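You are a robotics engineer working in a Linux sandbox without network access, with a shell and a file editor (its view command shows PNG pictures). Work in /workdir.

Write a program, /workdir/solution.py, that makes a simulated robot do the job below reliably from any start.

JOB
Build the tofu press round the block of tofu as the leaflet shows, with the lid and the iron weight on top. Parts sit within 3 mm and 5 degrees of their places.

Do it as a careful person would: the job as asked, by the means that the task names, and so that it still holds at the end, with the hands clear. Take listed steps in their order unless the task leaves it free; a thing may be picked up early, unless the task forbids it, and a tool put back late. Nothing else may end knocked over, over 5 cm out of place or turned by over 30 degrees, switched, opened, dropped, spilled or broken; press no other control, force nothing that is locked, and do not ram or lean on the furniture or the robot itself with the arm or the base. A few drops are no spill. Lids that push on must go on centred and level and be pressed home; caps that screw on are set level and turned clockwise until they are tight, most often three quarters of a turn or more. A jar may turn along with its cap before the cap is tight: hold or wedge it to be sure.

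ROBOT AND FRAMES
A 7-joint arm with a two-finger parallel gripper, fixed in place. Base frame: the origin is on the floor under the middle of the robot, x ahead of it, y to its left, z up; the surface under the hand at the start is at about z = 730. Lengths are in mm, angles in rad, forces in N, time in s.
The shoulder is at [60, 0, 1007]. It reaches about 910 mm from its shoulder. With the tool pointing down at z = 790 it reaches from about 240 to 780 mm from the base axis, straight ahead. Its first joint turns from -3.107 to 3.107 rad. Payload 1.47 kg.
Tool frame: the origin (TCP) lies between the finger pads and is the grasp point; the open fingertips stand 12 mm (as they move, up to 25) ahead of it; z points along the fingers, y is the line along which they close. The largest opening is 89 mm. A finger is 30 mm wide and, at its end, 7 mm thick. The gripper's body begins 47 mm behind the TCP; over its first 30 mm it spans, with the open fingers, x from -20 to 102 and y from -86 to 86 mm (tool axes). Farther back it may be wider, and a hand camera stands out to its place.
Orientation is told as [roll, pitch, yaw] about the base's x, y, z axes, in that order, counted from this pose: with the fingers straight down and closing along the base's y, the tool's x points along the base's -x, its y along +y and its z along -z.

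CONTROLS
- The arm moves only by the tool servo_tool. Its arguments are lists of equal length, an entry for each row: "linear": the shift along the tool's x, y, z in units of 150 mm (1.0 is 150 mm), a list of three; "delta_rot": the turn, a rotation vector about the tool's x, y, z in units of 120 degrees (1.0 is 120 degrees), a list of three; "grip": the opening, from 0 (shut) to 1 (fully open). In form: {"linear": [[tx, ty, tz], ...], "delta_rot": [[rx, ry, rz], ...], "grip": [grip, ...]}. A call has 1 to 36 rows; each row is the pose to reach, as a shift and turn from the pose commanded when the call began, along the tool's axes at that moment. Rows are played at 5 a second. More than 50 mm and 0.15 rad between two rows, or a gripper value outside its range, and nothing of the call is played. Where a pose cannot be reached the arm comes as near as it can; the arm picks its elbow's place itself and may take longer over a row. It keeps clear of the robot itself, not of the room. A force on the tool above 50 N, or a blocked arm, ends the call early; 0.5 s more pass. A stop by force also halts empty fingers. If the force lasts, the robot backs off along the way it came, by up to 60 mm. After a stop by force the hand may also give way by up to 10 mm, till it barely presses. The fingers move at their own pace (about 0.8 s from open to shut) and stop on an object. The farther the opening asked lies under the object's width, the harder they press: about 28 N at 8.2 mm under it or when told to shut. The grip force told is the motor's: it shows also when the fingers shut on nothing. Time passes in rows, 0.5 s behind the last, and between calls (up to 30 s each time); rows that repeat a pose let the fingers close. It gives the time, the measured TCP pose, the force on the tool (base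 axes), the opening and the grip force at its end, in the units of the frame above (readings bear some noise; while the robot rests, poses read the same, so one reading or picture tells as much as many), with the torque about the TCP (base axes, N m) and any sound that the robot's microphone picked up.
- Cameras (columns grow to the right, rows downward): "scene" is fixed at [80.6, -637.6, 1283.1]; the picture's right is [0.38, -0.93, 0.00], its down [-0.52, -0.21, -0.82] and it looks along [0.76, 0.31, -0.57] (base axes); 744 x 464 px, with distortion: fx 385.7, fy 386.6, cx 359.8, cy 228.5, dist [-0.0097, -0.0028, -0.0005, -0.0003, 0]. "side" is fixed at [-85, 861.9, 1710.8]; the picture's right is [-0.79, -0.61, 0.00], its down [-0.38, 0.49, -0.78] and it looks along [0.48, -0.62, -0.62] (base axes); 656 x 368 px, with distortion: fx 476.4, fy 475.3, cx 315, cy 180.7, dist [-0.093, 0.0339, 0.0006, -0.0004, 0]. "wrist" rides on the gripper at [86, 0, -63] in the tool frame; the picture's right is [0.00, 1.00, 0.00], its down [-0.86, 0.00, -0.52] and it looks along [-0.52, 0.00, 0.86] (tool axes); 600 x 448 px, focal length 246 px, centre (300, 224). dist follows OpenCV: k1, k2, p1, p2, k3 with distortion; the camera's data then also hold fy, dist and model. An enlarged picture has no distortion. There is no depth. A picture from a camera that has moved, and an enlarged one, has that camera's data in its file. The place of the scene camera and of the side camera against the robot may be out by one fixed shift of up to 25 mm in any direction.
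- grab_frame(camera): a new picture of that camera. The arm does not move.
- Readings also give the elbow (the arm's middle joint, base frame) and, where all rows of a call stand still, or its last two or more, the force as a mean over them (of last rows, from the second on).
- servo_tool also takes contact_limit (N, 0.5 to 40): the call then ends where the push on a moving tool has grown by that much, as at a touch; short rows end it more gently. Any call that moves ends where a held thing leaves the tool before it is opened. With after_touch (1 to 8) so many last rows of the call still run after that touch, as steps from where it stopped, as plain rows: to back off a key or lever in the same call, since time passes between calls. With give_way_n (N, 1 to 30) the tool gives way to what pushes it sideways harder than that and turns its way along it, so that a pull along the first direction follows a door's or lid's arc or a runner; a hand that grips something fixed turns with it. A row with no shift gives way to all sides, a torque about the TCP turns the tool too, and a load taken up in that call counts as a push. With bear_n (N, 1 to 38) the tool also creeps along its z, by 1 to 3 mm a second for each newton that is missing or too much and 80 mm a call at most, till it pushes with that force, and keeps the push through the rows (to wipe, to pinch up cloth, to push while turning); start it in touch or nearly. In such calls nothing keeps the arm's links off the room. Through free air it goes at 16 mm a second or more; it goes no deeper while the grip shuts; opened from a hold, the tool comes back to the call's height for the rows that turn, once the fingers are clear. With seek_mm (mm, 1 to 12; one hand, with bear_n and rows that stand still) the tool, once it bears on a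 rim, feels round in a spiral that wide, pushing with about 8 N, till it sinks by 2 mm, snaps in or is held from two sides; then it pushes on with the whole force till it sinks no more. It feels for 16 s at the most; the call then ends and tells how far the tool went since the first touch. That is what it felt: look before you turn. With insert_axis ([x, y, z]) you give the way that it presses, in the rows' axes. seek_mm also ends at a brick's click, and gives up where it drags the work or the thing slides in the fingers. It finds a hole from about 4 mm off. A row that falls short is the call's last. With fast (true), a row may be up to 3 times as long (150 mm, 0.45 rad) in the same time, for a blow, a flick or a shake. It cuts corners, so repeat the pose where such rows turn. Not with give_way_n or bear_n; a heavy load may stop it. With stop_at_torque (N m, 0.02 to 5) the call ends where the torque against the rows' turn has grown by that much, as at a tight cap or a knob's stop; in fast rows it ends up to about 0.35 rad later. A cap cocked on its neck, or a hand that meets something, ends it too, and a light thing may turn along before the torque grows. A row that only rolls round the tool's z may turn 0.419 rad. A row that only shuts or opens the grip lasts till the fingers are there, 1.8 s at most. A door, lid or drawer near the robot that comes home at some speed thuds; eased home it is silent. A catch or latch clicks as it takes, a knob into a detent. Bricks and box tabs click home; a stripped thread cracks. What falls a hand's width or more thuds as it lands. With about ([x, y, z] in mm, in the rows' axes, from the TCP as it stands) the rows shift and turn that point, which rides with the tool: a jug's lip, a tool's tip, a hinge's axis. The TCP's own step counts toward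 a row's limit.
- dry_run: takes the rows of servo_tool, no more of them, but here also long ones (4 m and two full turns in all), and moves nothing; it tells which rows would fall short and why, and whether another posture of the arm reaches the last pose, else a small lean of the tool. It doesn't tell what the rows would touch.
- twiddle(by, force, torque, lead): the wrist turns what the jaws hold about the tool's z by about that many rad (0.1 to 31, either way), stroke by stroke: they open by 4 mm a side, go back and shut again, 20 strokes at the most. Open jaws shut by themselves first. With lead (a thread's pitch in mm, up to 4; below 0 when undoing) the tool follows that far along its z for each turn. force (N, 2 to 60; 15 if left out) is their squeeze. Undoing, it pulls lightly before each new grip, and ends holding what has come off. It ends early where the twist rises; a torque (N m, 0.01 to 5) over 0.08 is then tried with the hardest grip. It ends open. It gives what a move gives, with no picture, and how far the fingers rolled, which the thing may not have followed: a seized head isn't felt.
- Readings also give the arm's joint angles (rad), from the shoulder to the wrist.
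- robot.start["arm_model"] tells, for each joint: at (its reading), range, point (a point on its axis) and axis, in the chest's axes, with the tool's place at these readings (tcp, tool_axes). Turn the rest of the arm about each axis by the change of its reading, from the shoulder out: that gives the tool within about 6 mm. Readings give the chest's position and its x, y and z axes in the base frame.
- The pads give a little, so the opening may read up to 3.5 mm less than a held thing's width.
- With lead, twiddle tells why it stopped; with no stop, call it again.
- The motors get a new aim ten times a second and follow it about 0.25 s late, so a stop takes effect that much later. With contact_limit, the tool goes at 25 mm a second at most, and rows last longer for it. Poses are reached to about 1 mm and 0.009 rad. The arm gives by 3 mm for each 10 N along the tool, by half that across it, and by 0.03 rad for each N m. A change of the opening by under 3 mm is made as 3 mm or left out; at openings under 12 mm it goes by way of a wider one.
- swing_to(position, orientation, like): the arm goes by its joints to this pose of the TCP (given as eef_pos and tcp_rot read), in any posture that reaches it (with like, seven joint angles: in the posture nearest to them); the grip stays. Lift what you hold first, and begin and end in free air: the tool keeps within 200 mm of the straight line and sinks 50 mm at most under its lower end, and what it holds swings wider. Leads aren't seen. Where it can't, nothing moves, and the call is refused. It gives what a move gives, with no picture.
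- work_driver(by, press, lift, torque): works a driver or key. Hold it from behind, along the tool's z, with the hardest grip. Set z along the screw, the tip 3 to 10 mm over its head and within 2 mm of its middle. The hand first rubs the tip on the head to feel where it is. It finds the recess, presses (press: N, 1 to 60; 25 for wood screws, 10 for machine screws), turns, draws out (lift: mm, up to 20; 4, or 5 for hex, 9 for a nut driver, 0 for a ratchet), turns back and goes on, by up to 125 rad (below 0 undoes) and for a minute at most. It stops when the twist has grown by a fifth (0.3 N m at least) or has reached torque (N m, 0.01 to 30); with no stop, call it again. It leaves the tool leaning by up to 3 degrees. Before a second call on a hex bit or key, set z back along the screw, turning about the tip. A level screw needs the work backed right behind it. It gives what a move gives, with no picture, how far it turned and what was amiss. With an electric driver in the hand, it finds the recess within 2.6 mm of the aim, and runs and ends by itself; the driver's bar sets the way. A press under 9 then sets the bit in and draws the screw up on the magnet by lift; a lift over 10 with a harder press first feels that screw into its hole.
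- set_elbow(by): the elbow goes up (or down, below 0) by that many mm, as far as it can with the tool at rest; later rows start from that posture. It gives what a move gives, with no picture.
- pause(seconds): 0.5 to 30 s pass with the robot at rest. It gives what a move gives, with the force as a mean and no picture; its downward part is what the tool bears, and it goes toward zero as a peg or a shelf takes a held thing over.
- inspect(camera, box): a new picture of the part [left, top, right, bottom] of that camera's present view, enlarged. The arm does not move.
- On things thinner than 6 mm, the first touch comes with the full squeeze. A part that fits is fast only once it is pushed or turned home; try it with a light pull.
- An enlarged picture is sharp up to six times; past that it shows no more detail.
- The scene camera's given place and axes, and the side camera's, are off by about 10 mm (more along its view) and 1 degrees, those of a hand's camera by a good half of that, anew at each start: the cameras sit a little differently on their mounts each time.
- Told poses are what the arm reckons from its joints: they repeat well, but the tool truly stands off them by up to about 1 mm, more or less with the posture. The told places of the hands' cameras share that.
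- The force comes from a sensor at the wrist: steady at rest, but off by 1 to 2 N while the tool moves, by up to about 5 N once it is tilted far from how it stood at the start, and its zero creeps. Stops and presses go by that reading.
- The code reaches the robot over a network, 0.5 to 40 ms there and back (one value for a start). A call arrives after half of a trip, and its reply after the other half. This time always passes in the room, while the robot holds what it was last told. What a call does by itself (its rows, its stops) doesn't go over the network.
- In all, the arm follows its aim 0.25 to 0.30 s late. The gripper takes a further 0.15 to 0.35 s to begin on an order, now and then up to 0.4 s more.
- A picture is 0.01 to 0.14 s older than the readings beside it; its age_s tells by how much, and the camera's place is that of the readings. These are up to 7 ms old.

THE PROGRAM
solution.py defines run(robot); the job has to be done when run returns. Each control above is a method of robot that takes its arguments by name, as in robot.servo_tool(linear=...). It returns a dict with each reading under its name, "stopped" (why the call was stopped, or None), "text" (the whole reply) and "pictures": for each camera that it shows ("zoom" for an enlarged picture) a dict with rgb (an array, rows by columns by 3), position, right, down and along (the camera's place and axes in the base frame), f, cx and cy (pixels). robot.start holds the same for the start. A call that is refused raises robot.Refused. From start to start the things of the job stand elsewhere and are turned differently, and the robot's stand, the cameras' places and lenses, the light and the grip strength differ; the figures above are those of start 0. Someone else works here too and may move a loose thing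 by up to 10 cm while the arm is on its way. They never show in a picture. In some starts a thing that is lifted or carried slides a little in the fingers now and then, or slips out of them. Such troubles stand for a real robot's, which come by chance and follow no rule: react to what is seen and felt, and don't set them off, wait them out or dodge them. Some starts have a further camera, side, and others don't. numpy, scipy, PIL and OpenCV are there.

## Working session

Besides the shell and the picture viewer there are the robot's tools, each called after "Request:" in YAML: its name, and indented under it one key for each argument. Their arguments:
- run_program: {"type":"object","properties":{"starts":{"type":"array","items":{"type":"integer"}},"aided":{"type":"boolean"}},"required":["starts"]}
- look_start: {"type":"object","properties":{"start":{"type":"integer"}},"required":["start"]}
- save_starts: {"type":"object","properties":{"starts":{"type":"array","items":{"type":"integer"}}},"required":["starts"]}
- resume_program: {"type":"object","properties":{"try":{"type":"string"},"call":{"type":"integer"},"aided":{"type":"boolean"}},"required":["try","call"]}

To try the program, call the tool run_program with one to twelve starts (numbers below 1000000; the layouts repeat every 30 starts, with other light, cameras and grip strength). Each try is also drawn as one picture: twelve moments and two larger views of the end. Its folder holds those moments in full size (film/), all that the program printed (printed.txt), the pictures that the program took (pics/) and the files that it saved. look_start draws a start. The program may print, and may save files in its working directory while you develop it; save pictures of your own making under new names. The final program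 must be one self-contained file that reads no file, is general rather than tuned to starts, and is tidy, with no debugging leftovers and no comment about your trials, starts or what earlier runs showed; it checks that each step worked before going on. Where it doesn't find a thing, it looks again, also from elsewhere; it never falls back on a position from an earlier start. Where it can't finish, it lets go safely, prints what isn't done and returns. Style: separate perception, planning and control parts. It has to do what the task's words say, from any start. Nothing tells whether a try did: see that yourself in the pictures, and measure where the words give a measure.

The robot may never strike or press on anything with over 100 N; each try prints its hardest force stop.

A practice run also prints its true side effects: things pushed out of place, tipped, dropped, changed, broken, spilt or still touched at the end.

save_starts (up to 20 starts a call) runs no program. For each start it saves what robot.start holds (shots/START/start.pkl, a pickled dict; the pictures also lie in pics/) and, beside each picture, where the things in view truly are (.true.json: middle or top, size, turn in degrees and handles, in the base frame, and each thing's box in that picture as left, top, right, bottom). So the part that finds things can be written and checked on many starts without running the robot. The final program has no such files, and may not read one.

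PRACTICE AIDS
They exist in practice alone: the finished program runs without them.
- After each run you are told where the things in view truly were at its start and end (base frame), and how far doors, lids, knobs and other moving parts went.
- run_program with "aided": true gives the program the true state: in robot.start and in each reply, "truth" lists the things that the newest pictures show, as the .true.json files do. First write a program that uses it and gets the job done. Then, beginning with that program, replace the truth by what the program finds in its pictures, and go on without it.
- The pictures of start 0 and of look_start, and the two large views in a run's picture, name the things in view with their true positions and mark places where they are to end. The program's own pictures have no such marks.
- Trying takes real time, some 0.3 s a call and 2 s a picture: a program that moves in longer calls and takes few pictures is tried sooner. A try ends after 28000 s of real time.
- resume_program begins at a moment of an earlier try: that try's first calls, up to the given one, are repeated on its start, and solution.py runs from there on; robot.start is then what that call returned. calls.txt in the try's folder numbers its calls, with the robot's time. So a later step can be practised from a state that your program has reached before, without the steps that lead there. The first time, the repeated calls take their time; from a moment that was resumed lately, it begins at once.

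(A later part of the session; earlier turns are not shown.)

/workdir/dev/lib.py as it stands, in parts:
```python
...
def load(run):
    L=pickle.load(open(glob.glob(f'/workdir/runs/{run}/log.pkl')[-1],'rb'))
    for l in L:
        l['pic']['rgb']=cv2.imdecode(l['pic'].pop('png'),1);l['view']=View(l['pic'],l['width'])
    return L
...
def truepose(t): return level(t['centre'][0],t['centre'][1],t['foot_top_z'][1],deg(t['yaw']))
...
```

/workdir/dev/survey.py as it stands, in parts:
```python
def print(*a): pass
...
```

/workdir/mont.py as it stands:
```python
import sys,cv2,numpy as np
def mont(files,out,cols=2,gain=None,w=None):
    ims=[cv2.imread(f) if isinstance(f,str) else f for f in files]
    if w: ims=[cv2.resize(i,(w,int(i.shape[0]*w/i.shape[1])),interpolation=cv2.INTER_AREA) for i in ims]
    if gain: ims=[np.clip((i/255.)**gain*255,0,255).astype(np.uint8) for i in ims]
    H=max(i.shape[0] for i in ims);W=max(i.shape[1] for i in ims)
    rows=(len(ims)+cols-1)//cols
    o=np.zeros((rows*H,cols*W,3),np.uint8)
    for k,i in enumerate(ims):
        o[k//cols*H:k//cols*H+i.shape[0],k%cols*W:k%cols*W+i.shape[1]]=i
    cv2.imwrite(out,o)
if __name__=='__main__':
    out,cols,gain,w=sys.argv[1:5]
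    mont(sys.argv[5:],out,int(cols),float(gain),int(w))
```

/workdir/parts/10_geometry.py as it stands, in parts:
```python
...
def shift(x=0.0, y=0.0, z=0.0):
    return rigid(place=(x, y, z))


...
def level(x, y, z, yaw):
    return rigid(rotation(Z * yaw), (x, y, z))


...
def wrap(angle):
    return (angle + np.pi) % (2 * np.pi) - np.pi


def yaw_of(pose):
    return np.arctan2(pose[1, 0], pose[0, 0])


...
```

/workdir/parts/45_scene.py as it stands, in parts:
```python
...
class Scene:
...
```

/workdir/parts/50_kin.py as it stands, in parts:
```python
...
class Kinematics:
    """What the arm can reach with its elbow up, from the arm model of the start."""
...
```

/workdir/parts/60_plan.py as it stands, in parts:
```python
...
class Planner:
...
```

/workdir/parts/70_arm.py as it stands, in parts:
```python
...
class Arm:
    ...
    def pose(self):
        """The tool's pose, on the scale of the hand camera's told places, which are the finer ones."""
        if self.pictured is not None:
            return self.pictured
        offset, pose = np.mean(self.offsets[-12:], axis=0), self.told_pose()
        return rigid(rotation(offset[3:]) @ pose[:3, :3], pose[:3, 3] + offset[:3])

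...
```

View /workdir/start0/pics/000_scene.png

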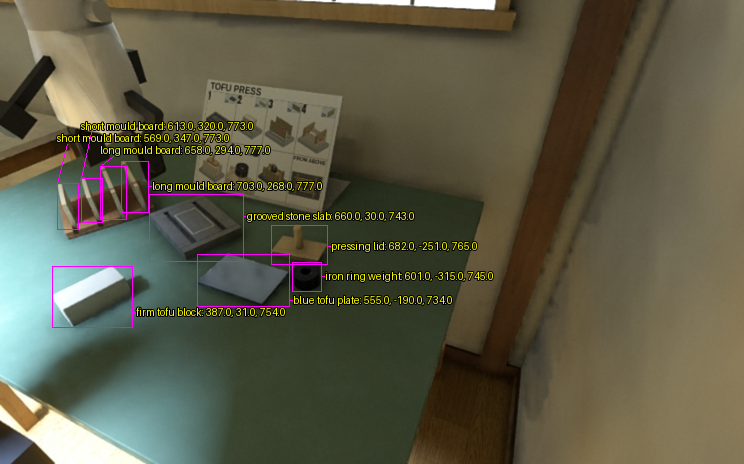

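```bash
cd /workdir && ls runs runs/015_start2 && cat dev/lib.py dev/sf.py lg dev/ed.py dev/t9.py && python3 dev/t11.py 2>&1 | tail -40
```

```text
runs:
002_start0
003_start9
004_start17
004_start8
005_start0
005_start1
005_start10
005_start12
005_start13
005_start18
005_start3
005_start4
005_start5
005_start7
006_start0
007_start0
008_start0
009_start0
010_start0
011_start0
012_start0
013_start0
014_start0
015_start0
015_start1
015_start2
015_start4
016_start0
017_start0
018_start0
019_start1
020_start1
021_start1

runs/015_start2:
calls.txt
film
film.png
log.pkl
log.txt
pics
printed.txt
solution.py
import glob,pickle,sys,time
for _f in sorted(glob.glob('/workdir/parts/[1-6]*.py')): exec(compile(open(_f).read(),_f,'exec'))
from mont import mont
np.set_printoptions(precision=3,suppress=True,linewidth=200)
def draw(view,mount,items,blockers=(),k=1,gam=.7):
    im=cv2.resize((255*(view.rgb[...,::-1]/255.)**gam).astype(np.uint8),None,fx=k,fy=k,interpolation=cv2.INTER_CUBIC)
    for shape,pose in items:
        e=Edges(view,mount,shape,pose,blockers)
        if len(e)<1: continue
        e.search(1.5);m,s=e.misses(mount,pose,1.2)
        for p,q in zip(e.pixels,s):
            cv2.circle(im,tuple(np.round(((p+.5)*k-.5)*16).astype(int).tolist()),16,(255,0,0) if q>.5 else (0,0,255),-1,cv2.LINE_AA,4)
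    return im
def show(T): return '[%.2f %.2f %.2f] yaw %.2f tilt %.2f'%(*T[:3,3],np.degrees(yaw_of(T)),np.degrees(tilt_of(T)))
def edge_stats(shape,pose,views,mount,blockers=()):
    """mean outward miss per straight edge group"""
    out={}
    for v in views:
        e=Edges(v,mount,shape,pose,blockers)
        if len(e)<6: continue
        e.search(2);m,s=e.misses(mount,pose,1.0);J=e.jacobian(mount,pose)[:,:3]
        for p,mm,ss,j in zip(e.points,m,s,J):
            if ss<.2: continue
            i=np.argmin(np.linalg.norm(shape.samples[:,:3]-p,axis=1));t=abs(shape.samples[i,3:6]);q=abs(shape.samples[i,:3])
            if max(t)>.99999 and shape is not RING and np.hypot(*q[:2])>12:
                ax=int(np.argmax(t));key=tuple('*' if a==ax else round(float(q[a]),1) for a in range(3));d=np.sign(p)*(np.arange(3)!=ax)*[1,1,0]
            else: key=('r',round(float(np.hypot(*q[:2])),1),round(float(q[2]),1) if t[2]<.5 else '*');d=p*[1,1,0]
            out.setdefault(key,[]).append(mm*np.sign(j@d))
    for k,v in sorted(out.items(),key=str): print('   ',k,len(v),'%.2f +- %.2f'%(np.median(v),np.std(v)))
def load(run):
    L=pickle.load(open(glob.glob(f'/workdir/runs/{run}/log.pkl')[-1],'rb'))
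    for l in L:
        l['pic']['rgb']=cv2.imdecode(l['pic'].pop('png'),1);l['view']=View(l['pic'],l['width'])
    return L
def truths(L):
    T={}
    for l in L:
        g={}
        for t in l['truth'] or []: g.setdefault(t['name'].split()[0],[]).append(t)
        for k,v in g.items():
            if len(v)>len(T.get(k,[])): T[k]=v
    return T
def truepose(t): return level(t['centre'][0],t['centre'][1],t['foot_top_z'][1],deg(t['yaw']))
def load2(run):
    D=pickle.load(open(glob.glob(f'/workdir/runs/{run}/log.pkl')[-1],'rb'))
    for l in D['pics']:
        l['pic']['rgb']=cv2.imdecode(l['pic'].pop('png'),1);l['view']=View(l['pic'],l['width'])
    S={s.name:s for s in (SLAB,TOFU,LONG,SHORT,LID,RING,LEAFLET)}
    for f in D['fits']:
        f['V']=[D['pics'][i]['view'] for i in f['views']]
        if f['samples'] is None: f['shape']=S[f['name']]
        else: s=Shape(f['name'],1,1,1);s.samples=f['samples'];s.solids=f['solids'];f['shape']=s
    return D['pics'],D['fits']
exec(open('/workdir/dev/lib.py').read())
P,F=load2(sys.argv[1]);ims=[]
for a in sys.argv[2:]:
    if a[0]=='p': ims.append(draw(P[int(a[1:])]['view'],None,[]));continue
    f=F[int(a.rstrip('r'))]
    for v in f['V'][:6]: ims.append(draw(v,f['mount'],[] if a[-1]=='r' else [(f['shape'],f['pose'])],f['blockers']))
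mont(ims,'pics/sf.png',2 if len(ims)<5 else 3)
#!/bin/bash
# lg run [from-pattern] [n]
sed -n "/${2:-^> take}/,\$p" /workdir/runs/$1/log.txt | sed 's/stopped in row \([0-9]*\): the force on the tool changed.*got/TOUCH\1/; s/{.contact_limit.: \([0-9.]*\)}/cl\1/; s/ servo rows / r/; s/; the commanded pose is now the measured one//' | head -n ${3:-1000} | cut -c1-210
def sub(f,a,b,n=1):
    import glob
    f=glob.glob('/workdir/parts/%s*'%f)[0] if len(f)==2 else f
    s=open(f).read();assert a in s,(f,a);open(f,'w').write(s.replace(a,b,n))
exec(open('/workdir/dev/lib.py').read())
import json
for i in range(20):
    s=pickle.load(open(f'shots/{i}/start.pkl','rb'));T={}
    for f in glob.glob(f'shots/{i}/pics/*.true.json'):
        for t in json.load(open(f))['things']: T.setdefault(t['name'].split()[0],{})[tuple(t['centre'])]=t
    T={k:list(v.values()) for k,v in T.items()}
    sc=Scene();k=Kinematics(s);pl=Planner(sc,k)
    sc.slab=truepose(T['grooved'][0]);c=np.mean([t['centre'] for t in T['long']+T['short']],0);sc.rack=level(c[0],c[1],750,deg(T['long'][0]['yaw']))
    for b,(_,p) in zip(sc.boards,RACK_PLACES[::-1]): b.pose=sc.rack@p
    sc.tofu.pose=truepose(T['firm'][0]);sc.tofu.pose[2,3]=T['firm'][0]['centre'][2]+24;sc.lid.pose=truepose(T['pressing'][0])@shift(z=-58);sc.ring.pose=truepose(T['iron'][0])
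    sc.leaflet=level(830,30,730,deg(-90))
    o='';t0=time.time()
    for p in [sc.tofu,sc.boards[1],sc.boards[0],sc.boards[3],sc.boards[2],sc.lid,sc.ring]:
        P=pl.plan(p)
        if P is None: o+=' %s NONE |'%p.name[:5];P=Plan(None,sc.free_places(p)[0],0)
        else:
            g=P.grasp;o+=' %s p%.0f x%.0f r%.0f w%.1f,%.1f |'%(p.name[:5],np.degrees(np.arcsin(g[2,0])),g[0,3],k.spare_reach(p.pose@g),k.wrist_turn(p.pose@g),k.wrist_turn(pl.goal(p,P.place,P.spin)@g))
        p.place=P.place;p.pose=pl.goal(p,P.place,P.spin)
    print(i,o,round(time.time()-t0,1))
005_start1 [np.float64(0.87), np.float64(0.86), np.float64(0.86), np.float64(0.86)] rms 0.11 [-0.7 -1.2 -1.7  0.7 -0.3 -0.1] [-1.   1.  -0.2  0.1] | 0.67 [ 0.1 -0.8 -1.6  0.8 -0.6  0.3] [-1.   1.  -0.1 -0.3]
005_start10 [np.float64(0.88), np.float64(0.92), np.float64(0.9), np.float64(0.92)] rms 0.14 [ 0.6  2.7 -4.4  0.4 -0.2 -0. ] [-0.  -0.9 -0.7 -0.3] | 0.68 [ 1.   3.2 -4.1  0.5 -0.4  0.1] [-0.1 -0.8 -0.8 -0.5]
005_start12 [np.float64(0.89), np.float64(0.84), np.float64(0.9), np.float64(0.86)] rms 0.24 [ 1.5 -2.9  2.2  0.5  0.1  0.4] [-0.   0.4 -1.2 -0.4] | 0.70 [ 0.6 -3.4  2.   0.4  0.2  0.4] [-0.2  0.5 -1.4 -0.4]
005_start13 [np.float64(0.91), np.float64(0.93), np.float64(0.93), np.float64(0.94)] rms 0.12 [-3.7  1.1 -1.2  0.   0.1  0.3] [-0.7 -0.8 -0.4 -0.3] | 0.76 [-3.8  1.2 -1.2  0.1  0.   0.5] [-0.8 -0.9 -0.3 -0.6]
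005_start18 [np.float64(0.85), np.float64(0.8), np.float64(0.87), np.float64(0.82)] rms 0.18 [ 3.1 -3.9  1.9 -0.5 -0.5 -0.5] [-0.8 -0.1 -0.5  0.5] | 0.63 [ 5.1 -5.   1.7 -0.7 -0.9 -0.5] [-0.9 -0.1 -0.6  0.3]
005_start3 [np.float64(0.91), np.float64(0.94), np.float64(0.92), np.float64(0.94)] rms 0.10 [ 2.4 -2.8 -4.1 -0.2  0.3  0.2] [-0.5  0.2 -0.7 -0.4] | 0.76 [ 1.8 -3.5 -4.3 -0.3  0.4  0.2] [-0.4  0.2 -0.7 -0.4]
005_start4 [np.float64(0.92), np.float64(0.9), np.float64(0.92), np.float64(0.93)] rms 0.12 [ 1.3  1.9 -8.7  0.5  0.4  0.3] [ 0.2 -0.5 -0.5 -0. ] | 0.78 [ 1.2  1.9 -8.7  0.5  0.4  0.3] [ 0.2 -0.4 -0.5 -0. ]
005_start5 [np.float64(0.85), np.float64(0.91), np.float64(0.92), np.float64(0.9)] rms 0.22 [ 3.1  3.3  0.5 -0.   0.2  0.2] [ 0.7  0.  -0.8 -0.6] | 0.69 [ 2.   3.1 -0.1 -0.1  0.5  0.1] [ 0.8 -0.1 -0.6 -0.3]
005_start7 [np.float64(0.88), np.float64(0.9), np.float64(0.92), np.float64(0.91)] rms 0.20 [-5.2  4.5  0.8  0.   0.1  0.2] [-1.1  0.4 -0.1  0.4] | 0.72 [-5.   4.9  0.7  0.1  0.1  0.2] [-1.1  0.4 -0.   0.4]
    ('*', 25.0, 0.0) 200 0.19 +- 0.18
    ('*', 27.0, 0.0) 200 -0.05 +- 0.18
    ('*', 31.7, 1.2) 259 -0.31 +- 0.22
    ('*', 41.3, 1.2) 333 -0.09 +- 0.22
    ('*', 68.0, 2.0) 351 0.07 +- 0.33
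    ('*', 68.0, 24.0) 20 -0.41 +- 0.07
    (103.0, '*', 2.0) 190 0.16 +- 0.26
    (103.0, '*', 24.0) 20 -0.72 +- 0.17
    (103.0, 68.0, '*') 19 -0.07 +- 0.32
    (52.0, '*', 0.0) 144 0.05 +- 0.21
    (54.0, '*', 0.0) 144 -0.09 +- 0.19
    (85.3, '*', 1.2) 62 -0.05 +- 0.41
007_start0 [np.float64(0.89), np.float64(0.91), np.float64(0.87), np.float64(0.91)] rms 0.41 [-0.4  1.6 -1.6  0.1 -0.3 -0.2] [-0.6  1.2 -1.   0.3] | 0.69 [-1.8  0.9 -2.9 -0.1 -0.   0.1] [-0.7  0.5  0.3  0.1]
011_start0 [np.float64(0.89), np.float64(0.91), np.float64(0.86), np.float64(0.91)] rms 0.25 [-2.2  0.9 -2.6 -0.   0.1 -0.1] [-0.1  0.6 -0.   0.2] | 0.71 [-2.   0.3 -3.  -0.2 -0.   0.2] [-0.3  0.5 -0.  -0.1]
014_start0 [np.float64(0.89), np.float64(0.91), np.float64(0.86), np.float64(0.91)] rms 0.11 [-1.7  2.1 -2.   0.1  0.  -0.1] [-0.5  0.4 -0.4  0.2] | 0.70 [-1.2  2.  -2.4  0.  -0.1  0.1] [-0.6  0.4 -0.4 -0.1]
015_start0 [np.float64(0.89), np.float64(0.91), np.float64(0.86), np.float64(0.91)] rms 0.29 [ 0.3  0.1 -1.2 -0.  -0.4  0.1] [-0.4  1.1 -1.9 -0.1] | 0.70 [-1.2 -1.2 -1.1 -0.2 -0.1  0.1] [-0.3  1.2 -2.3  0.1]
015_start1 [np.float64(0.85), np.float64(0.86), np.float64(0.85), np.float64(0.84)] rms 0.11 [-0.8 -1.2 -1.9  0.7 -0.3 -0.1] [-1.1  0.9 -0.2  0.1] | 0.66 [-0.3 -0.8 -1.6  0.8 -0.5  0.3] [-1.   1.  -0.2 -0.3]
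015_start2 [np.float64(0.86), np.float64(0.79), np.float64(0.89), np.float64(0.8)] rms 0.16 [-0.3  0.6 15.2  0.7  0.  -0.1] [ 0.5 -0.2 -0.5 -0.4] | 0.66 [-0.2  1.1 15.4  0.8  0.1 -0.3] [ 0.5 -0.2 -0.4 -0.1]
015_start4 [np.float64(0.92), np.float64(0.93), np.float64(0.92), np.float64(0.92)] rms 0.14 [ 0.9  1.6 -8.4  0.5  0.5  0.1] [ 0.1 -0.3 -0.8  0.2] | 0.77 [ 0.8  2.1 -8.5  0.6  0.4  0.4] [ 0.1 -0.3 -0.7 -0.1]
    ('*', 25.0, 0.0) 200 0.20 +- 0.19
    ('*', 27.0, 0.0) 200 -0.05 +- 0.19
    ('*', 31.7, 1.2) 320 -0.32 +- 0.24
    ('*', 41.3, 1.2) 336 -0.08 +- 0.23
    ('*', 68.0, 2.0) 357 0.15 +- 0.20
    ('*', 68.0, 24.0) 51 -0.35 +- 0.03
    (103.0, '*', 2.0) 204 0.09 +- 0.21
    (103.0, '*', 24.0) 68 -0.10 +- 0.42
    (103.0, 68.0, '*') 28 -0.07 +- 0.31
    (52.0, '*', 0.0) 144 0.08 +- 0.11
    (54.0, '*', 0.0) 144 -0.09 +- 0.12
    (85.3, '*', 1.2) 64 0.08 +- 0.30
```

```bash
cd /workdir && ./lg 015_start2 . 400 | cut -c1-210 | head -150
```

```text
> survey
   #1 r4  t1.4 pos [ 274.5  389.2 1099.5] F [-0.1 -0.2 -0.1] w 13.6 gf 0.1   err (-0.00 -0.40 0.63 | -0.17 -0.11 -0.00)
   #2 swing rows 0  t6.1 pos [ 540.3  -30.5 1099.6] F [ 0.   0.  -0.1] w 13.6 gf 0.1  
   TRUTH long mould board [669.0, 336.0, 777.0] -93.0 tilt 0
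   TRUTH short mould board [566.0, 342.0, 773.0] -93.0 tilt 0
   #4 r12  t9.1 pos [ 539.3 -330.4 1099.4] F [-0.1  0.2 -0.1] w 13.6 gf 0.1   err (0.46 0.36 0.62 | -0.02 -0.27 0.02)
   #6 r27  t15.1 pos [ 539.7 -259.1 1099.4] F [0.  0.3 0.1] w 13.6 gf 0.0   err (0.19 -0.02 0.67 | 0.14 -0.00 -0.02)
   #7 r4  t16.4 pos [ 539.7 -249.3 1100.3] F [-0.2  0.  -0.1] w 13.6 gf 0.1   err (0.64 0.04 -0.21 | 0.03 -0.12 0.07)
   #9 r12  t19.4 pos [ 539.9   30.2 1100.1] F [0.  0.1 0. ] w 13.6 gf 0.0   err (0.15 0.25 -0.02 | 0.04 -0.11 0.06)
   #11 r12  t22.4 pos [ 539.7  331.  1100. ] F [0.3 0.1 0.1] w 13.6 gf 0.0   err (0.98 0.03 0.05 | 0.17 0.00 0.07)
   #13 r27  t28.3 pos [ 539.8  259.  1099.7] F [-0.1  0.   0.2] w 13.6 gf 0.0   err (0.44 0.03 0.31 | -0.05 0.11 0.13)
   #14 r4  t29.7 pos [ 540.3  250.2 1100.2] F [-0.1  0.3  0. ] w 13.6 gf 0.1   err (-0.14 -0.63 -0.19 | -0.04 0.01 -0.01)
> calibrate
  fit0 search slab sc 0.42 n 300 [513.98 71.02 772.57] yaw 152.65 tilt 0.38 d (-3.33 8.40 16.57 | 0.05 -0.38 0.70) true [513.0, 75.0, 743.0] -27.0 top 756.0
  fit6 search slab sc 0.48 n 315 [514.25 78.31 770.34] yaw 152.46 tilt 0.63 d (1.04 -0.37 14.34 | 0.49 0.38 0.51) true [513.0, 75.0, 743.0] -27.0 top 756.0
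   #16 r12  t39.3 pos [514.  -10.8 965.6] F [-0.1  0.2  0.1] w 13.6 gf 0.2   err (0.66 -0.07 0.45 | 0.20 0.02 0.16)
   #18 r17  t43.2 pos [512.1  79.1 985.7] F [ 0.1  0.2 -0.1] w 13.6 gf 0.2   err (0.55 -0.69 -0.27 | 0.12 0.19 -0.15)
   #20 r17  t47.2 pos [514.8 167.1 967. ] F [0.3 0.1 0. ] w 13.6 gf 0.1   err (-0.39 0.89 -0.60 | 0.08 0.19 -0.06)
   #22 r11  t50.0 pos [514.3 -30.9 955.8] F [-0.5  0.3 -0.2] w 13.6 gf 0.1   err (0.46 0.36 -0.14 | -0.11 0.14 -0.01)
  fit12 calibrate slab sc 0.82 n 1245 [513.44 74.78 755.61] yaw 152.45 tilt 0.00 d (-0.91 3.51 -0.39 | 0.00 0.00 -0.01) 
> find_all
  fit13 search leaflet sc 0.43 n 382 [829.25 61.25 728.31] yaw -96.02 tilt 0.00 d (-1.42 1.62 -1.30 | -0.00 -0.00 -0.40) 
  fit16 search rack sc 0.56 n 1540 [592.70 340.16 747.98] yaw -93.85 tilt 0.00 d (-0.18 0.19 -1.63 | 0.00 -0.00 0.50) 
  fit19 search tofu sc 0.58 n 309 [411.63 -110.76 788.09] yaw 116.07 tilt 1.45 d (-1.38 -1.16 6.48 | 1.42 0.30 1.07) 
  fit27 search lid sc 0.45 n 345 [749.02 -182.35 740.46] yaw 85.73 tilt 0.00 d (-2.22 -1.71 -1.15 | -0.00 0.00 0.47) 
  fit35 search ring weight sc 0.56 n 227 [716.88 52.70 757.78] yaw -3.92 tilt 0.00 d (1.88 -2.30 -1.83 | -0.00 -0.00 -3.92) 
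> take tofu grasp (0.00 0.00 -12.42 | 0.00 0.00 0.00)
   #24 r27  t60.7 pos [ 413.4 -109.   895.7] F [-0.4  0.2  0.2] w 88.8 gf 0.1   err (-0.03 0.05 -0.06 | -0.00 0.10 0.17)
  fit43 track tofu sc 0.96 n 72 [409.88 -111.71 785.52] yaw 116.05 tilt 1.43 d (-0.07 1.93 -2.62 | -1.56 1.13 -0.03) true [410.0, -113.0, 763.0] 116.0 top 787.0
   #26 r5  t62.3 pos [ 409.2 -110.6  823.3] F [0.1 0.  0.2] w 88.8 gf 0.0   err (-0.15 -0.23 -0.24 | -0.08 -0.00 0.03)
  fit44 track tofu sc 0.94 n 91 [410.30 -112.91 785.30] yaw 115.91 tilt 0.31 d (-1.26 0.14 -0.25 | -0.15 -1.33 -0.15) true [410.0, -113.0, 763.0] 116.0 top 787.0
   #28 r13 cl6 t65.5 pos [ 409.9 -112.7  772.3] F [-0.1 -0.1  0.1] w 88.8 gf 0.1   err (-0.18 0.08 0.55 | 0.06 0.17 -0.17)
   #29 r2  t67.2 pos [ 410.2 -112.5  772.7] F [-0.1  0.9  2.1] w 52.0 gf 2.9   err (-0.18 -0.30 0.01 | 0.05 0.13 -0.13)
   #30 r2  t68.6 pos [ 410.1 -112.6  772.9] F [-0.2  0.2  0.8] w 48.8 gf 4.9   err (-0.14 -0.16 -0.19 | 0.05 0.13 -0.13)
   #31 r10  t71.1 pos [ 409.7 -112.8  883.7] F [ 0.   0.2 -3.1] w 48.4 gf 4.0   err (-0.13 0.28 -0.46 | 0.05 0.13 -0.13)
   TRUTH firm tofu block [410.0, -113.0, 873.0] 116.0 tilt 0
  fit45 track_held tofu sc 0.84 n 55 [409.42 -112.85 896.32] yaw 115.60 tilt 0.38 d (0.44 0.32 0.22 | 0.10 0.24 -0.31) true [410.0, -113.0, 873.0] 116.0 top 898.0
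> put tofu grasp (0.00 0.00 -12.42 | 0.00 0.00 0.00)
   #33 r10  t73.8 pos [513.4  75.7 827.9] F [ 0.   0.  -2.9] w 48.4 gf 4.4   err (-0.27 -0.40 0.16 | 0.31 -0.16 -0.14)
   #34 r9 cl4.0 t76.1 pos [513.6  74.7 803.1] F [ 0.   0.3 -3. ] w 48.4 gf 4.6   err (0.36 0.40 -0.04 | -0.20 -0.04 -0.03)
   TRUTH firm tofu block [514.0, 75.0, 793.0] 153.0 tilt 0
  fit54 track_held tofu sc 0.76 n 56 [513.71 74.42 815.69] yaw 152.61 tilt 0.07 d (-0.03 -0.15 0.03 | -0.14 0.08 0.13) true [514.0, 75.0, 793.0] 153.0 top 817.0
  fit63 track_press press sc 0.79 n 29 [513.18 74.26 755.46] yaw 152.44 tilt 0.10 d (-0.01 0.58 -0.15 | -0.10 0.00 -0.01) true [513.0, 75.0, 743.0] -27.0 top 756.0
   #37 r19 cl2.0 t80.5 pos [513.9  74.8 790.5] F [ 0.2  0.2 -2.6] w 48.4 gf 4.6 TOUCH19  err (0.51 -0.20 -2.07 | -0.16 0.09 -0.02)
   #38 r2  t81.8 pos [513.9  74.8 790.5] F [0.  0.1 0.2] w 68.4 gf 0.1   err (0.00 0.00 0.00 | 0.00 0.00 0.00)
   #39 r6  t83.5 pos [513.7  74.4 860.9] F [-0.1  0.3 -0.1] w 68.4 gf 0.1   err (0.00 0.45 -0.40 | 0.11 -0.00 -0.00)
   TRUTH firm tofu block [514.0, 75.0, 780.0] 153.0 tilt 0
  fit64 track tofu sc 0.90 n 87 [513.94 74.23 802.33] yaw 152.53 tilt 0.47 d (-0.68 -0.33 -1.14 | -0.40 0.26 0.09) true [514.0, 75.0, 780.0] 153.0 top 804.0
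> take long board grasp (0.00 0.00 7.82 | 0.00 0.00 0.00)
   #41 r20  t88.6 pos [617.9 337.6 941.7] F [0.  0.3 0.2] w 29.6 gf 0.1   err (-0.92 -0.36 0.05 | 0.34 -0.02 0.01)
  fit65 track long board sc 0.91 n 130 [618.07 338.76 815.12] yaw -93.95 tilt 0.35 d (-0.31 -0.60 1.14 | -0.15 0.32 -0.10) true [617.0, 339.0, 777.0] -93.0 top 816.0
   #43 r5  t90.2 pos [618.2 337.8 873.7] F [0.  0.4 0.4] w 29.6 gf 0.0   err (-0.68 0.36 -0.81 | 0.19 0.17 -0.09)
  fit66 track long board sc 0.89 n 126 [618.38 338.53 815.32] yaw -93.92 tilt 1.44 d (0.21 0.33 0.19 | -1.17 0.25 0.03) true [617.0, 339.0, 777.0] -93.0 top 816.0
   #45 r13 cl6 t93.4 pos [618.7 338.7 823. ] F [0.1 0.2 0.2] w 29.6 gf 0.0   err (0.24 0.45 0.07 | 0.11 -0.02 0.06)
   #46 r2  t94.7 pos [618.8 338.7 823. ] F [0.4 0.3 0.2] w 8.8 gf 27.9   err (0.19 0.43 0.05 | 0.02 0.04 -0.07)
   #47 r10  t97.3 pos [617.8 338.5 934.1] F [ 0.   0.4 -0.6] w 8.8 gf 28.2   err (-0.08 -0.55 0.20 | 0.08 0.04 -0.07)
   TRUTH long mould board [617.0, 339.0, 888.0] -94.0 tilt 1
  fit67 track_held long board sc 0.89 n 79 [618.17 337.83 925.93] yaw -94.20 tilt 1.34 d (0.45 0.84 -0.46 | 0.04 -0.45 -0.29) true [617.0, 339.0, 888.0] -94.0 top 928.0
> put long board grasp (0.00 0.00 7.82 | 0.00 0.00 0.00)
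   #49 r20  t101.9 pos [530.  106.6 928.6] F [-0.1  0.2 -0.7] w 8.8 gf 27.8   err (-0.24 0.36 0.25 | 0.21 0.05 0.26)
   #50 r9 cl4.0 t104.3 pos [530.3 107.1 903.6] F [ 0.   0.3 -0.5] w 8.8 gf 28.3   err (-0.21 -0.22 0.25 | 0.21 0.05 0.03)
   TRUTH long mould board [530.0, 107.0, 858.0] 153.0 tilt 0
  fit68 track_held long board sc 0.81 n 79 [530.28 106.90 895.59] yaw 152.31 tilt 0.39 d (-0.26 -0.09 0.38 | -0.02 0.27 -0.10) true [530.0, 107.0, 858.0] 153.0 top 897.0
  fit77 track_press press sc 0.85 n 101 [512.92 74.85 755.35] yaw 152.41 tilt 0.05 d (0.51 -0.40 -0.12 | -0.03 0.04 -0.02) true [513.0, 75.0, 743.0] -27.0 top 756.0
   #53 r17 cl4.0 t108.4 pos [530.3 107.5 847.5] F [-0.1  0.3 -0.4] w 8.8 gf 28.4   err (0.22 -0.14 -0.13 | 0.11 -0.08 0.18)
   TRUTH long mould board [530.0, 108.0, 802.0] 153.0 tilt 1
  fit78 track_held long board sc 0.91 n 79 [529.77 107.34 839.18] yaw 152.18 tilt 0.24 d (0.32 0.06 -0.30 | 0.01 -0.14 -0.05) true [530.0, 108.0, 802.0] 153.0 top 841.0
  fit79 track_press press sc 0.83 n 97 [512.48 74.73 755.25] yaw 152.40 tilt 0.09 d (0.33 0.31 -0.09 | -0.09 0.01 -0.01) true [513.0, 75.0, 743.0] -27.0 top 756.0
   #56 r21 cl10.0 t113.2 pos [529.8 107.4 833.2] F [-1.6  0.6  3.7] w 8.8 gf 28.1   err (-0.28 -0.35 -2.45 | -0.03 0.34 0.13)
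   #57 r2  t115.0 pos [529.6 107.3 833.1] F [-0.1  0.2  0.3] w 20.8 gf 0.1   err (-0.34 -0.08 -1.74 | -0.02 0.31 0.09)
   #58 r6  t116.7 pos [529.7 106.9 900.5] F [-0.2  0.3 -0.1] w 21.2 gf 0.0   err (-0.08 0.23 0.86 | -0.08 -0.15 0.10)
   TRUTH long mould board [530.0, 107.0, 787.0] 153.0 tilt 0
  fit80 track long board sc 0.89 n 127 [529.52 106.90 824.66] yaw 152.17 tilt 1.51 d (-0.20 0.10 -0.59 | 1.51 -0.01 -0.23) true [530.0, 107.0, 787.0] 153.0 top 826.0
> take long board grasp (0.00 0.00 7.82 | 0.00 0.00 0.00)
   #60 r21  t121.9 pos [668.  333.5 941.2] F [-0.2  0.3  0.2] w 30.0 gf 0.1   err (-0.52 -0.44 0.49 | 0.17 0.08 0.01)
  fit81 track long board sc 0.91 n 130 [669.19 335.57 815.28] yaw -94.09 tilt 0.85 d (-0.55 -1.38 1.30 | -0.62 0.59 -0.24) true [669.0, 336.0, 777.0] -94.0 top 816.0
   #62 r5  t123.5 pos [669.1 334.7 872.3] F [0.  0.2 0.2] w 30.0 gf 0.1   err (-0.25 -0.39 0.68 | 0.13 -0.23 -0.22)
  fit82 track long board sc 0.88 n 127 [669.57 335.38 814.77] yaw -94.12 tilt 0.26 d (0.16 0.41 -0.51 | 0.74 -0.36 -0.04) true [669.0, 336.0, 777.0] -94.0 top 816.0
   #64 r13 cl6 t126.7 pos [669.1 335.5 822.6] F [-0.2  0.4  0.1] w 30.0 gf 0.1   err (0.13 -0.23 -0.11 | -0.10 0.08 -0.25)
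   #65 r2  t128.3 pos [669.1 335.4 822.6] F [-0.1  0.2  0.2] w 9.2 gf 27.7   err (0.00 -0.16 -0.08 | -0.08 0.06 -0.19)
   #66 r10  t130.8 pos [668.7 335.3 932.9] F [-0.1  0.3 -0.5] w 8.8 gf 28.1   err (-0.13 -0.56 0.80 | 0.04 0.06 -0.19)
   TRUTH long mould board [669.0, 336.0, 887.0] -94.0 tilt 0
  fit83 track_held long board sc 0.85 n 79 [669.47 334.57 925.05] yaw -94.27 tilt 0.18 d (0.69 0.36 -0.02 | 0.01 -0.04 -0.15) true [669.0, 336.0, 887.0] -94.0 top 926.0
> put long board grasp (0.00 0.00 7.82 | 0.00 0.00 0.00)
   #68 r20  t135.5 pos [495.5  43.  927.3] F [ 0.   0.4 -0.4] w 8.8 gf 28.2   err (-0.51 0.00 0.79 | -0.17 0.30 -0.07)
   #69 r9 cl4.0 t137.8 pos [495.6  43.  902.4] F [-0.2  0.4 -0.6] w 8.8 gf 27.9   err (-0.43 -0.04 0.69 | 0.06 0.13 0.05)
   TRUTH long mould board [496.0, 43.0, 857.0] 153.0 tilt 0
  fit92 track_held long board sc 0.75 n 81 [495.70 42.45 895.61] yaw 152.34 tilt 0.76 d (-0.49 -0.08 1.05 | -0.06 0.62 -0.01) true [496.0, 43.0, 857.0] 153.0 top 896.0
  fit101 track_press press sc 0.84 n 201 [513.24 74.50 755.13] yaw 152.39 tilt 0.25 d (-0.78 -0.15 -0.13 | -0.21 0.14 -0.01) true [513.0, 75.0, 743.0] -27.0 top 756.0
   #72 r3 cl4.0 t139.2 pos [495.8  43.  902.5] F [-0.4  0.2 -0.5] w 8.8 gf 27.4   err (-0.62 -0.01 -0.49 | -0.02 0.36 0.07)
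  fit102 track_held long board sc 0.73 n 82 [496.14 42.34 895.91] yaw 152.34 tilt 0.53 d (-0.33 -0.07 0.29 | -0.10 0.16 0.01) true [496.0, 43.0, 857.0] 153.0 top 897.0
  fit111 track_press press sc 0.83 n 200 [513.41 74.56 754.88] yaw 152.34 tilt 0.30 d (-0.12 -0.13 -0.25 | -0.20 0.22 -0.05) true [513.0, 75.0, 743.0] -27.0 top 756.0
   #75 r17 cl4.0 t143.3 pos [496.1  42.9 844.9] F [-0.1  0.3 -0.3] w 8.8 gf 28.4   err (-0.23 0.05 0.46 | -0.12 0.06 0.02)
   TRUTH long mould board [495.0, 43.0, 800.0] 153.0 tilt 1
  fit112 track_held long board sc 0.87 n 80 [495.87 42.63 837.15] yaw 152.32 tilt 0.81 d (0.49 -0.15 -1.27 | -0.01 -0.86 0.00) true [495.0, 43.0, 800.0] 153.0 top 840.0
  fit113 track_press press sc 0.82 n 155 [513.26 74.58 754.95] yaw 152.20 tilt 0.26 d (0.14 0.05 0.07 | 0.13 0.23 -0.14) true [513.0, 75.0, 743.0] -27.0 top 756.0
   #78 r3 cl4.0 t144.5 pos [497.   42.8 846.9] F [-0.2  0.2 -0.5] w 8.8 gf 27.9   err (0.27 -0.30 -0.15 | 0.07 -0.29 -0.12)
  fit114 track_held long board sc 0.87 n 80 [496.69 42.51 839.12] yaw 152.30 tilt 0.30 d (-0.07 -0.09 0.02 | -0.02 0.00 -0.02) true [497.0, 43.0, 802.0] 153.0 top 842.0
  fit115 track_press press sc 0.81 n 169 [513.28 74.55 754.78] yaw 152.36 tilt 0.26 d (-0.03 0.02 -0.17 | 0.12 0.23 0.16) true [513.0, 75.0, 743.0] -27.0 top 756.0
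   #81 r22 cl10.0 t149.6 pos [497.2  42.5 832.2] F [-3.7  0.5  5.7] w 9.2 gf 27.7   err (0.06 -0.29 -2.15 | 0.01 0.17 0.17)
   #82 r2  t151.3 pos [497.1  42.4 832.2] F [0.2 0.4 0. ] w 20.8 gf 0.1   err (0.01 -0.08 -1.61 | 0.12 0.24 0.13)
   #83 r6  t153.1 pos [496.7  42.8 900.4] F [-0.1  0.3  0. ] w 21.2 gf 0.0   err (-0.54 -0.27 0.18 | 0.06 -0.16 0.12)
   TRUTH long mould board [497.0, 42.0, 787.0] 153.0 tilt 0
  fit116 track long board sc 0.89 n 127 [496.65 41.86 824.22] yaw 152.15 tilt 0.97 d (-0.43 0.17 -0.55 | -0.97 0.11 -0.21) true [497.0, 42.0, 787.0] 153.0 top 826.0
> take short board grasp (0.00 0.00 7.82 | 0.00 0.00 0.00)
   #85 r21  t158.1 pos [514.  345.7 933.9] F [0.1 0.2 0. ] w 30.0 gf 0.0   err (0.25 -0.65 -0.25 | 0.17 -0.10 -0.09)
  fit117 track short board sc 0.98 n 76 [513.69 344.72 805.97] yaw -94.14 tilt 1.62 d (0.75 -1.14 -0.01 | 1.62 -0.07 -0.29) true [513.0, 345.0, 773.0] -94.0 top 808.0
   #87 r5  t159.8 pos [511.8 345.6 863.6] F [0.1 0.2 0.1] w 30.0 gf 0.0   err (0.68 -0.08 0.02 | 0.06 0.27 -0.26)
  fit118 track short board sc 0.98 n 81 [513.78 344.44 806.10] yaw -94.12 tilt 4.02 d (0.27 0.12 0.13 | 2.40 -0.06 0.02) true [513.0, 345.0, 773.0] -94.0 top 808.0
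   #89 r12 cl6 t162.8 pos [513.6 344.  814.4] F [-0.1  0.3 -0.1] w 30.0 gf 0.2   err (-0.50 0.65 -0.59 | -0.05 -0.08 0.03)
   #90 r2  t164.3 pos [512.7 344.4 814.2] F [0.1 0.5 0. ] w 8.8 gf 27.8   err (-0.04 -0.45 -0.31 | -0.04 -0.06 0.02)
   #91 r10  t166.8 pos [512.2 344.2 925.9] F [-0.2  0.3 -0.3] w 8.8 gf 28.2   err (-0.27 -0.94 -0.25 | -0.04 -0.06 0.02)
   TRUTH short mould board [515.0, 345.0, 885.0] -94.0 tilt 4
  fit119 track_held short board sc 0.86 n 43 [513.87 344.60 918.05] yaw -94.33 tilt 4.02 d (-0.40 0.58 0.21 | -0.00 0.18 -0.22) true [515.0, 345.0, 885.0] -94.0 top 920.0
> put short board grasp (0.00 0.00 7.82 | 0.00 0.00 0.00)
   #93 r13  t170.1 pos [567.2  45.2 937.3] F [ 0.2  0.5 -0.2] w 8.8 gf 27.9   err (-0.41 -0.23 0.31 | -0.04 -0.02 0.12)
   #94 r9 cl4.0 t172.4 pos [567.4  45.4 912. ] F [ 0.1  0.4 -0.3] w 8.8 gf 28.0   err (-0.14 -0.14 0.61 | -0.04 -0.02 0.12)
   TRUTH short mould board [568.0, 47.0, 871.0] -117.0 tilt 0
  fit120 track_held short board sc 0.92 n 44 [568.39 45.42 904.20] yaw -117.83 tilt 0.13 d (0.09 -0.03 0.03 | -0.00 0.15 -0.07) true [568.0, 47.0, 871.0] -117.0 top 906.0
  fit121 track_press press sc 0.77 n 288 [513.83 74.60 754.98] yaw 152.52 tilt 0.21 d (-0.47 -0.31 0.20 | -0.21 -0.00 0.16) true [513.0, 75.0, 743.0] -27.0 top 756.0
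   #97 r12 cl4.0 t175.5 pos [568.3  45.7 873.8] F [-0.1  0.4 -0.1] w 8.8 gf 27.7   err (0.07 -0.00 -0.08 | -0.04 0.14 0.42)
   TRUTH short mould board [569.0, 47.0, 833.0] -117.0 tilt 0
  fit122 track_held short board sc 0.95 n 44 [569.27 45.99 865.99] yaw -117.93 tilt 0.15 d (-0.12 -0.12 -0.07 | -0.00 0.00 -0.02) true [569.0, 47.0, 833.0] -117.0 top 868.0
  fit123 track_press press sc 0.76 n 275 [514.26 75.29 755.36] yaw 152.42 tilt 0.55 d (-0.07 -0.81 0.38 | -0.55 -0.04 -0.09) true [513.0, 75.0, 743.0] -27.0 top 756.0
   #100 r36 cl10.0 t183.3 pos [568.9  45.8 832. ] F [-1.  -0.1  3.8] w 8.8 gf 27.3   err (-0.15 0.43 -1.54 | -0.03 0.11 0.31)
   #101 r2  t184.7 pos [568.8  45.9 829.9] F [0.  0.2 0.1] w 20.8 gf 0.0   err (-0.05 0.18 0.95 | -0.02 0.14 -0.28)
   #102 r6  t186.4 pos [568.7  46.4 900. ] F [ 0.   0.4 -0.1] w 20.8 gf 0.1   err (0.34 -0.13 0.84 | -0.08 0.14 -0.28)
   TRUTH short mould board [570.0, 47.0, 791.0] -117.0 tilt 0
  fit124 track short board sc 0.98 n 71 [570.00 46.32 825.50] yaw -117.54 tilt 1.09 d (-0.13 0.32 0.14 | 0.00 1.09 0.03) true [570.0, 47.0, 791.0] -117.0 top 826.0
> take short board grasp (0.00 0.00 7.82 | 0.00 0.00 0.00)
   #104 r12  t189.6 pos [565.9 342.5 933.3] F [-0.1  0.4  0. ] w 30.0 gf 0.1   err (0.47 -0.64 0.40 | 0.28 0.13 -0.10)
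  fit125 track short board sc 0.98 n 76 [569.62 341.81 807.10] yaw -94.65 tilt 3.06 d (-0.10 2.86 1.12 | 2.92 0.92 -0.82) true [569.0, 342.0, 773.0] -94.0 top 808.0
   #106 r5  t191.2 pos [566.  340.8 864.1] F [-0.1  0.4  0. ] w 30.0 gf 0.1   err (-0.39 -0.37 0.62 | 0.38 -0.06 0.13)
  fit126 track short board sc 0.98 n 84 [569.76 341.92 809.57] yaw -94.44 tilt 5.90 d (-0.16 0.26 2.45 | 2.39 1.66 0.09) true [569.0, 342.0, 773.0] -94.0 top 808.0
   #108 r12 cl6 t194.2 pos [568.8 341.7 817.3] F [0.  0.3 0. ] w 30.0 gf 0.0   err (0.05 0.01 -0.01 | 0.08 0.20 -0.10)
   #109 r2  t195.7 pos [568.5 341.9 817.5] F [-1.2  0.8  0.6] w 8.8 gf 27.7   err (0.22 -0.28 -0.23 | 0.24 0.17 -0.25)
   #110 r10  t198.2 pos [568.2 341.8 928.2] F [ 0.1  0.2 -0.2] w 8.8 gf 27.8   err (0.09 -0.59 -0.12 | 0.07 0.16 -0.13)
   TRUTH short mould board [572.0, 342.0, 884.0] -94.0 tilt 5
  fit127 track_held short board sc 0.84 n 39 [569.92 341.07 917.67] yaw -94.82 tilt 5.47 d (0.82 0.24 -2.61 | -0.00 -2.39 -0.04) true [572.0, 342.0, 884.0] -94.0 top 920.0
> put short board grasp (0.00 0.00 7.82 | 0.00 0.00 0.00)
   #112 r11  t201.1 pos [457.6 104.8 941.3] F [ 0.   0.2 -0.3] w 8.8 gf 27.8   err (-0.47 -0.64 -0.16 | -0.20 0.04 -0.04)
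   #113 r9 cl4.0 t203.5 pos [458.3 104.8 915.6] F [-0.1  0.4 -0.1] w 8.8 gf 28.1   err (-0.18 -0.02 0.55 | -0.20 0.04 -0.04)
   TRUTH short mould board [458.0, 105.0, 872.0] -117.0 tilt 1
  fit136 track_held short board sc 0.93 n 38 [458.59 103.85 904.78] yaw -117.50 tilt 0.26 d (0.31 -0.09 -0.02 | -0.00 -0.21 0.05) true [458.0, 105.0, 872.0] -117.0 top 907.0
  fit137 track_press press sc 0.72 n 324 [512.88 73.82 754.69] yaw 152.52 tilt 0.37 d (0.55 1.94 -0.67 | 0.27 -0.25 0.10) true [513.0, 75.0, 743.0] -27.0 top 756.0
   #116 r12 cl4.0 t206.5 pos [457.  103.9 877.5] F [-0.1  0.3 -0.1] w 8.8 gf 27.4   err (0.39 -0.25 -0.67 | -0.33 -0.15 0.04)
   TRUTH short mould board [457.0, 104.0, 833.0] -117.0 tilt 0
  fit138 track_held short board sc 0.97 n 38 [457.33 102.88 866.25] yaw -117.54 tilt 0.33 d (0.18 -0.00 -0.13 | -0.00 0.08 -0.01) true [457.0, 104.0, 833.0] -117.0 top 868.0
  fit139 track_press press sc 0.73 n 292 [512.90 73.67 754.26] yaw 152.55 tilt 0.30 d (-0.09 0.12 -0.43 | 0.21 -0.21 0.02) true [513.0, 75.0, 743.0] -27.0 top 756.0
   #119 r36 cl10.0 t214.4 pos [457.1 103.3 835.1] F [-0.2 -0.7  2.9] w 8.8 gf 27.9   err (0.08 0.28 -2.41 | -0.24 0.01 0.03)
```

```bash
cd /workdir && cat > dev/t12.py <<'E'
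exec(open('/workdir/dev/lib.py').read())
import json
def scene_of(i):
    s=pickle.load(open(f'shots/{i}/start.pkl','rb'));T={}
    for f in glob.glob(f'shots/{i}/pics/*.true.json'):
        for t in json.load(open(f))['things']: T.setdefault(t['name'].split()[0],{})[tuple(t['centre'])]=t
    T={k:list(v.values()) for k,v in T.items()}
    sc=Scene();k=Kinematics(s);pl=Planner(sc,k)
    sc.slab=truepose(T['grooved'][0]);c=np.mean([t['centre'] for t in T['long']+T['short']],0);sc.rack=level(c[0],c[1],750,deg(T['long'][0]['yaw']))
    for b,(_,p) in zip(sc.boards,RACK_PLACES[::-1]): b.pose=sc.rack@p
    sc.tofu.pose=truepose(T['firm'][0]);sc.tofu.pose[2,3]=T['firm'][0]['centre'][2]+24;sc.lid.pose=truepose(T['pressing'][0])@shift(z=-58);sc.ring.pose=truepose(T['iron'][0])
    sc.leaflet=level(830,30,730,deg(-90))
    return sc,k,pl,T
if __name__=='__main__':
  for i in range(20):
    sc,k,pl,T=scene_of(i);o=''
    for p in [sc.tofu,sc.boards[0],sc.lid,sc.ring]:
        d=(p.pose[:3,3]-k.shoulder)[:2];rel=np.degrees(wrap(2*(yaw_of(p.pose)-np.arctan2(d[1],d[0])))/2)
        o+=' | %s (%4.0f,%4.0f,%3.0f) r%3.0f a%4.0f'%(p.name[:4],*p.pose[:3,3],np.hypot(*d),rel)
    print('%2d'%i,'slab %3.0f %4.0f %4.0f'%(*sc.slab[:2,3],np.degrees(yaw_of(sc.slab))),o,'plate',T['blue'][0]['centre'][:2])
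  print(k.shoulder,k.upper,k.fore,k.hand,k.offset)
E
python3 dev/t12.py; python3 dev/t9.py | cut -c1-230
```

```text
 0 slab 660   30   66  | tofu ( 387,  31,778) r329 a -22 | long ( 703, 267,816) r696 a  36 | lid ( 682,-251,742) r671 a -62 | ring ( 601,-315,760) r626 a  29 plate [555.0, -190.0]
 1 slab 467  138 -108  | tofu ( 441, -81,786) r390 a -21 | long ( 580, 461,816) r695 a  77 | lid ( 751,-153,742) r708 a -33 | ring ( 657, 183,760) r625 a -66 plate [498.0, -111.0]
0  tofu p0 x0 r53 w0.4,-1.1 | long  p0 x0 r55 w-0.6,-1.1 | long  p0 x0 r26 w-0.6,-1.1 | short p0 x0 r106 w-0.4,0.6 | short p0 x0 r82 w-0.5,0.4 | lid p0 x0 r53 w-0.2,0.7 | ring  p0 x0 r99 w0.0,0.5 | 1.9
1  tofu p0 x0 r114 w0.4,-0.9 | long  p0 x0 r77 w-1.3,-1.0 | long  p0 x0 r26 w-1.4,-0.9 | short p0 x0 r178 w-1.3,0.7 | short p0 x0 r128 w-1.3,0.5 | lid p5 x0 r38 w0.0,-1.5 | ring  p0 x0 r100 w0.1,0.6 | 3.6
2  tofu p0 x0 r92 w0.8,0.6 | long  p0 x0 r69 w-1.0,0.7 | long  p0 x0 r26 w-1.0,0.6 | short p0 x0 r152 w-0.9,-1.0 | short p0 x0 r112 w-0.9,-0.8 | lid p5 x0 r35 w0.1,-0.7 | ring  p0 x0 r67 w-0.2,-0.9 | 3.5
3  tofu p0 x0 r38 w1.2,0.1 | long  p0 x0 r95 w-0.7,0.0 | long  p0 x0 r59 w-0.8,0.2 | short p0 x0 r160 w-0.6,-1.5 | short p0 x0 r129 w-0.7,-1.5 | lid NONE | ring  p0 x0 r63 w-0.2,-1.5 | 2.8
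4  tofu p0 x0 r44 w0.4,-1.4 | long  p0 x0 r122 w-1.2,-1.4 | long  p0 x0 r73 w-1.3,-1.4 | short p0 x0 r219 w-1.2,0.3 | short p0 x0 r171 w-1.2,0.1 | lid p0 x0 r32 w-0.1,0.4 | ring  p10 x-1 r27 w-0.1,0.2 | 2.5
5  tofu NONE | long  p0 x0 r56 w-0.9,1.1 | long  p5 x1 r27 w-1.0,1.0 | short p0 x0 r135 w-0.8,-0.7 | short p0 x0 r97 w-0.9,-0.4 | lid p0 x0 r26 w0.4,-0.8 | ring  p0 x0 r178 w-0.1,-0.6 | 4.5
6  tofu p0 x0 r206 w0.7,-0.0 | long  p0 x0 r53 w-1.2,0.0 | long  p15 x3 r24 w-1.3,-0.1 | short p0 x0 r149 w-1.1,1.5 | short p0 x0 r102 w-1.2,1.5 | lid p0 x0 r51 w-0.8,0.7 | ring  p5 x-0 r18 w0.0,1.6 | 2.5
7  tofu p0 x0 r69 w-1.4,1.4 | long  p0 x0 r164 w-1.3,1.4 | long  p0 x0 r114 w-1.3,1.4 | short p0 x0 r185 w-1.3,-0.3 | short p0 x0 r215 w-1.3,-0.0 | lid p0 x0 r58 w-0.1,0.6 | ring  p25 x3 r26 w-0.2,-0.2 | 2.4
8  tofu p0 x0 r172 w-0.3,-0.0 | long  p0 x0 r116 w-1.0,-0.1 | long  p0 x0 r72 w-1.1,0.0 | short p0 x0 r203 w-0.9,1.6 | short p0 x0 r161 w-1.0,1.6 | lid p0 x0 r164 w-0.3,-0.0 | ring  p0 x0 r33 w0.2,1.6 | 2.2
9  tofu p0 x0 r112 w0.4,-1.5 | long  p0 x0 r150 w-1.1,-1.5 | long  p0 x0 r103 w-1.1,-1.4 | short p0 x0 r207 w-1.0,0.2 | short p0 x0 r197 w-1.1,-0.0 | lid p0 x0 r55 w0.6,-0.1 | ring  p0 x0 r25 w-0.2,0.1 | 3.2
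10  tofu p0 x0 r29 w0.1,1.5 | long  p0 x0 r134 w-0.6,1.5 | long  p0 x0 r103 w-0.7,1.5 | short p0 x0 r188 w-0.5,-0.2 | short p0 x0 r163 w-0.5,0.1 | lid p0 x0 r47 w-0.2,0.7 | ring  p0 x0 r17 w-0.2,-0.1 | 2.7
11  tofu p0 x0 r223 w1.1,1.2 | long  p0 x0 r31 w-1.6,1.3 | long  NONE | short p0 x0 r136 w-1.6,-0.4 | short p0 x0 r84 w-1.6,-0.2 | lid p0 x0 r55 w0.1,-0.3 | ring  p0 x0 r136 w-0.2,-0.3 | 2.0
12  tofu p0 x0 r196 w1.1,0.2 | long  p0 x0 r46 w-1.4,0.2 | long  p30 x-9 r8 w-1.5,0.1 | short p0 x0 r149 w-1.4,-1.4 | short p0 x0 r98 w-1.4,-1.4 | lid p5 x-0 r36 w-0.2,0.4 | ring  p0 x0 r18 w-0.0,-1.4 | 2.1
13  tofu p0 x0 r218 w-0.1,1.3 | long  p0 x0 r96 w-0.7,1.3 | long  p0 x0 r62 w-0.8,1.3 | short p0 x0 r158 w-0.6,-0.4 | short p0 x0 r129 w-0.6,-0.1 | lid p0 x0 r28 w0.1,-0.5 | ring  p10 x-1 r19 w0.0,-0.3 | 1.8
14  tofu p0 x0 r201 w0.3,-0.3 | long  p5 x1 r28 w-1.3,-0.4 | long  p35 x6 r6 w-1.5,-0.4 | short p0 x0 r118 w-1.2,1.3 | short p0 x0 r70 w-1.2,1.2 | lid p0 x0 r33 w0.5,-0.3 | ring  p0 x0 r55 w-0.1,1.3 | 3.1
15  tofu p0 x0 r146 w-1.0,-0.6 | long  p0 x0 r147 w-1.2,-0.6 | long  p0 x0 r99 w-1.2,-0.5 | short p0 x0 r206 w-1.1,1.0 | short p0 x0 r196 w-1.2,0.9 | lid p10 x-1 r27 w-0.2,0.2 | ring  p0 x0 r70 w-0.2,1.0 | 2.1
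16  tofu p0 x0 r150 w-0.6,0.0 | long  p0 x0 r51 w-1.2,-0.0 | long  p15 x3 r23 w-1.3,0.1 | short p0 x0 r147 w-1.1,-1.5 | short p0 x0 r100 w-1.2,-1.5 | lid p0 x0 r39 w0.1,0.0 | ring  p0 x0 r89 w-0.2,-1.5 | 3.1
17  tofu p0 x0 r83 w-1.0,-0.1 | long  p0 x0 r35 w-0.8,-0.2 | long  p10 x2 r28 w-0.9,-0.0 | short p0 x0 r104 w-0.7,1.5 | short p0 x0 r71 w-0.7,1.4 | lid p0 x0 r23 w0.1,0.1 | ring  p35 x-1 r20 w-0.3,1.5 | 1.7
18  tofu NONE | long  p0 x0 r125 w-1.2,0.4 | long  p0 x0 r77 w-1.2,0.3 | short p0 x0 r221 w-1.1,-1.2 | short p0 x0 r174 w-1.2,-1.2 | lid p0 x0 r38 w0.1,-0.4 | ring  p0 x0 r169 w-0.0,-1.2 | 2.4
19  tofu p0 x0 r143 w-0.9,-0.7 | long  p0 x0 r99 w-0.5,-0.8 | long  p0 x0 r71 w-0.6,-0.7 | short p0 x0 r145 w-0.4,0.9 | short p0 x0 r124 w-0.5,0.7 | lid p10 x-0 r21 w-0.0,0.3 | ring  p0 x0 r72 w-0.1,0.8 | 2.3Traceback (most recent call last):
  File "/workdir/dev/t12.py", line 20, in <module>
    print('%2d'%i,'slab %3.0f %4.0f %4.0f'%(*sc.slab[:2,3],np.degrees(yaw_of(sc.slab))),o,'plate',T['blue'][0]['centre'][:2])
                                                                                                  ~^^^^^^^^
KeyError: 'blue'
```

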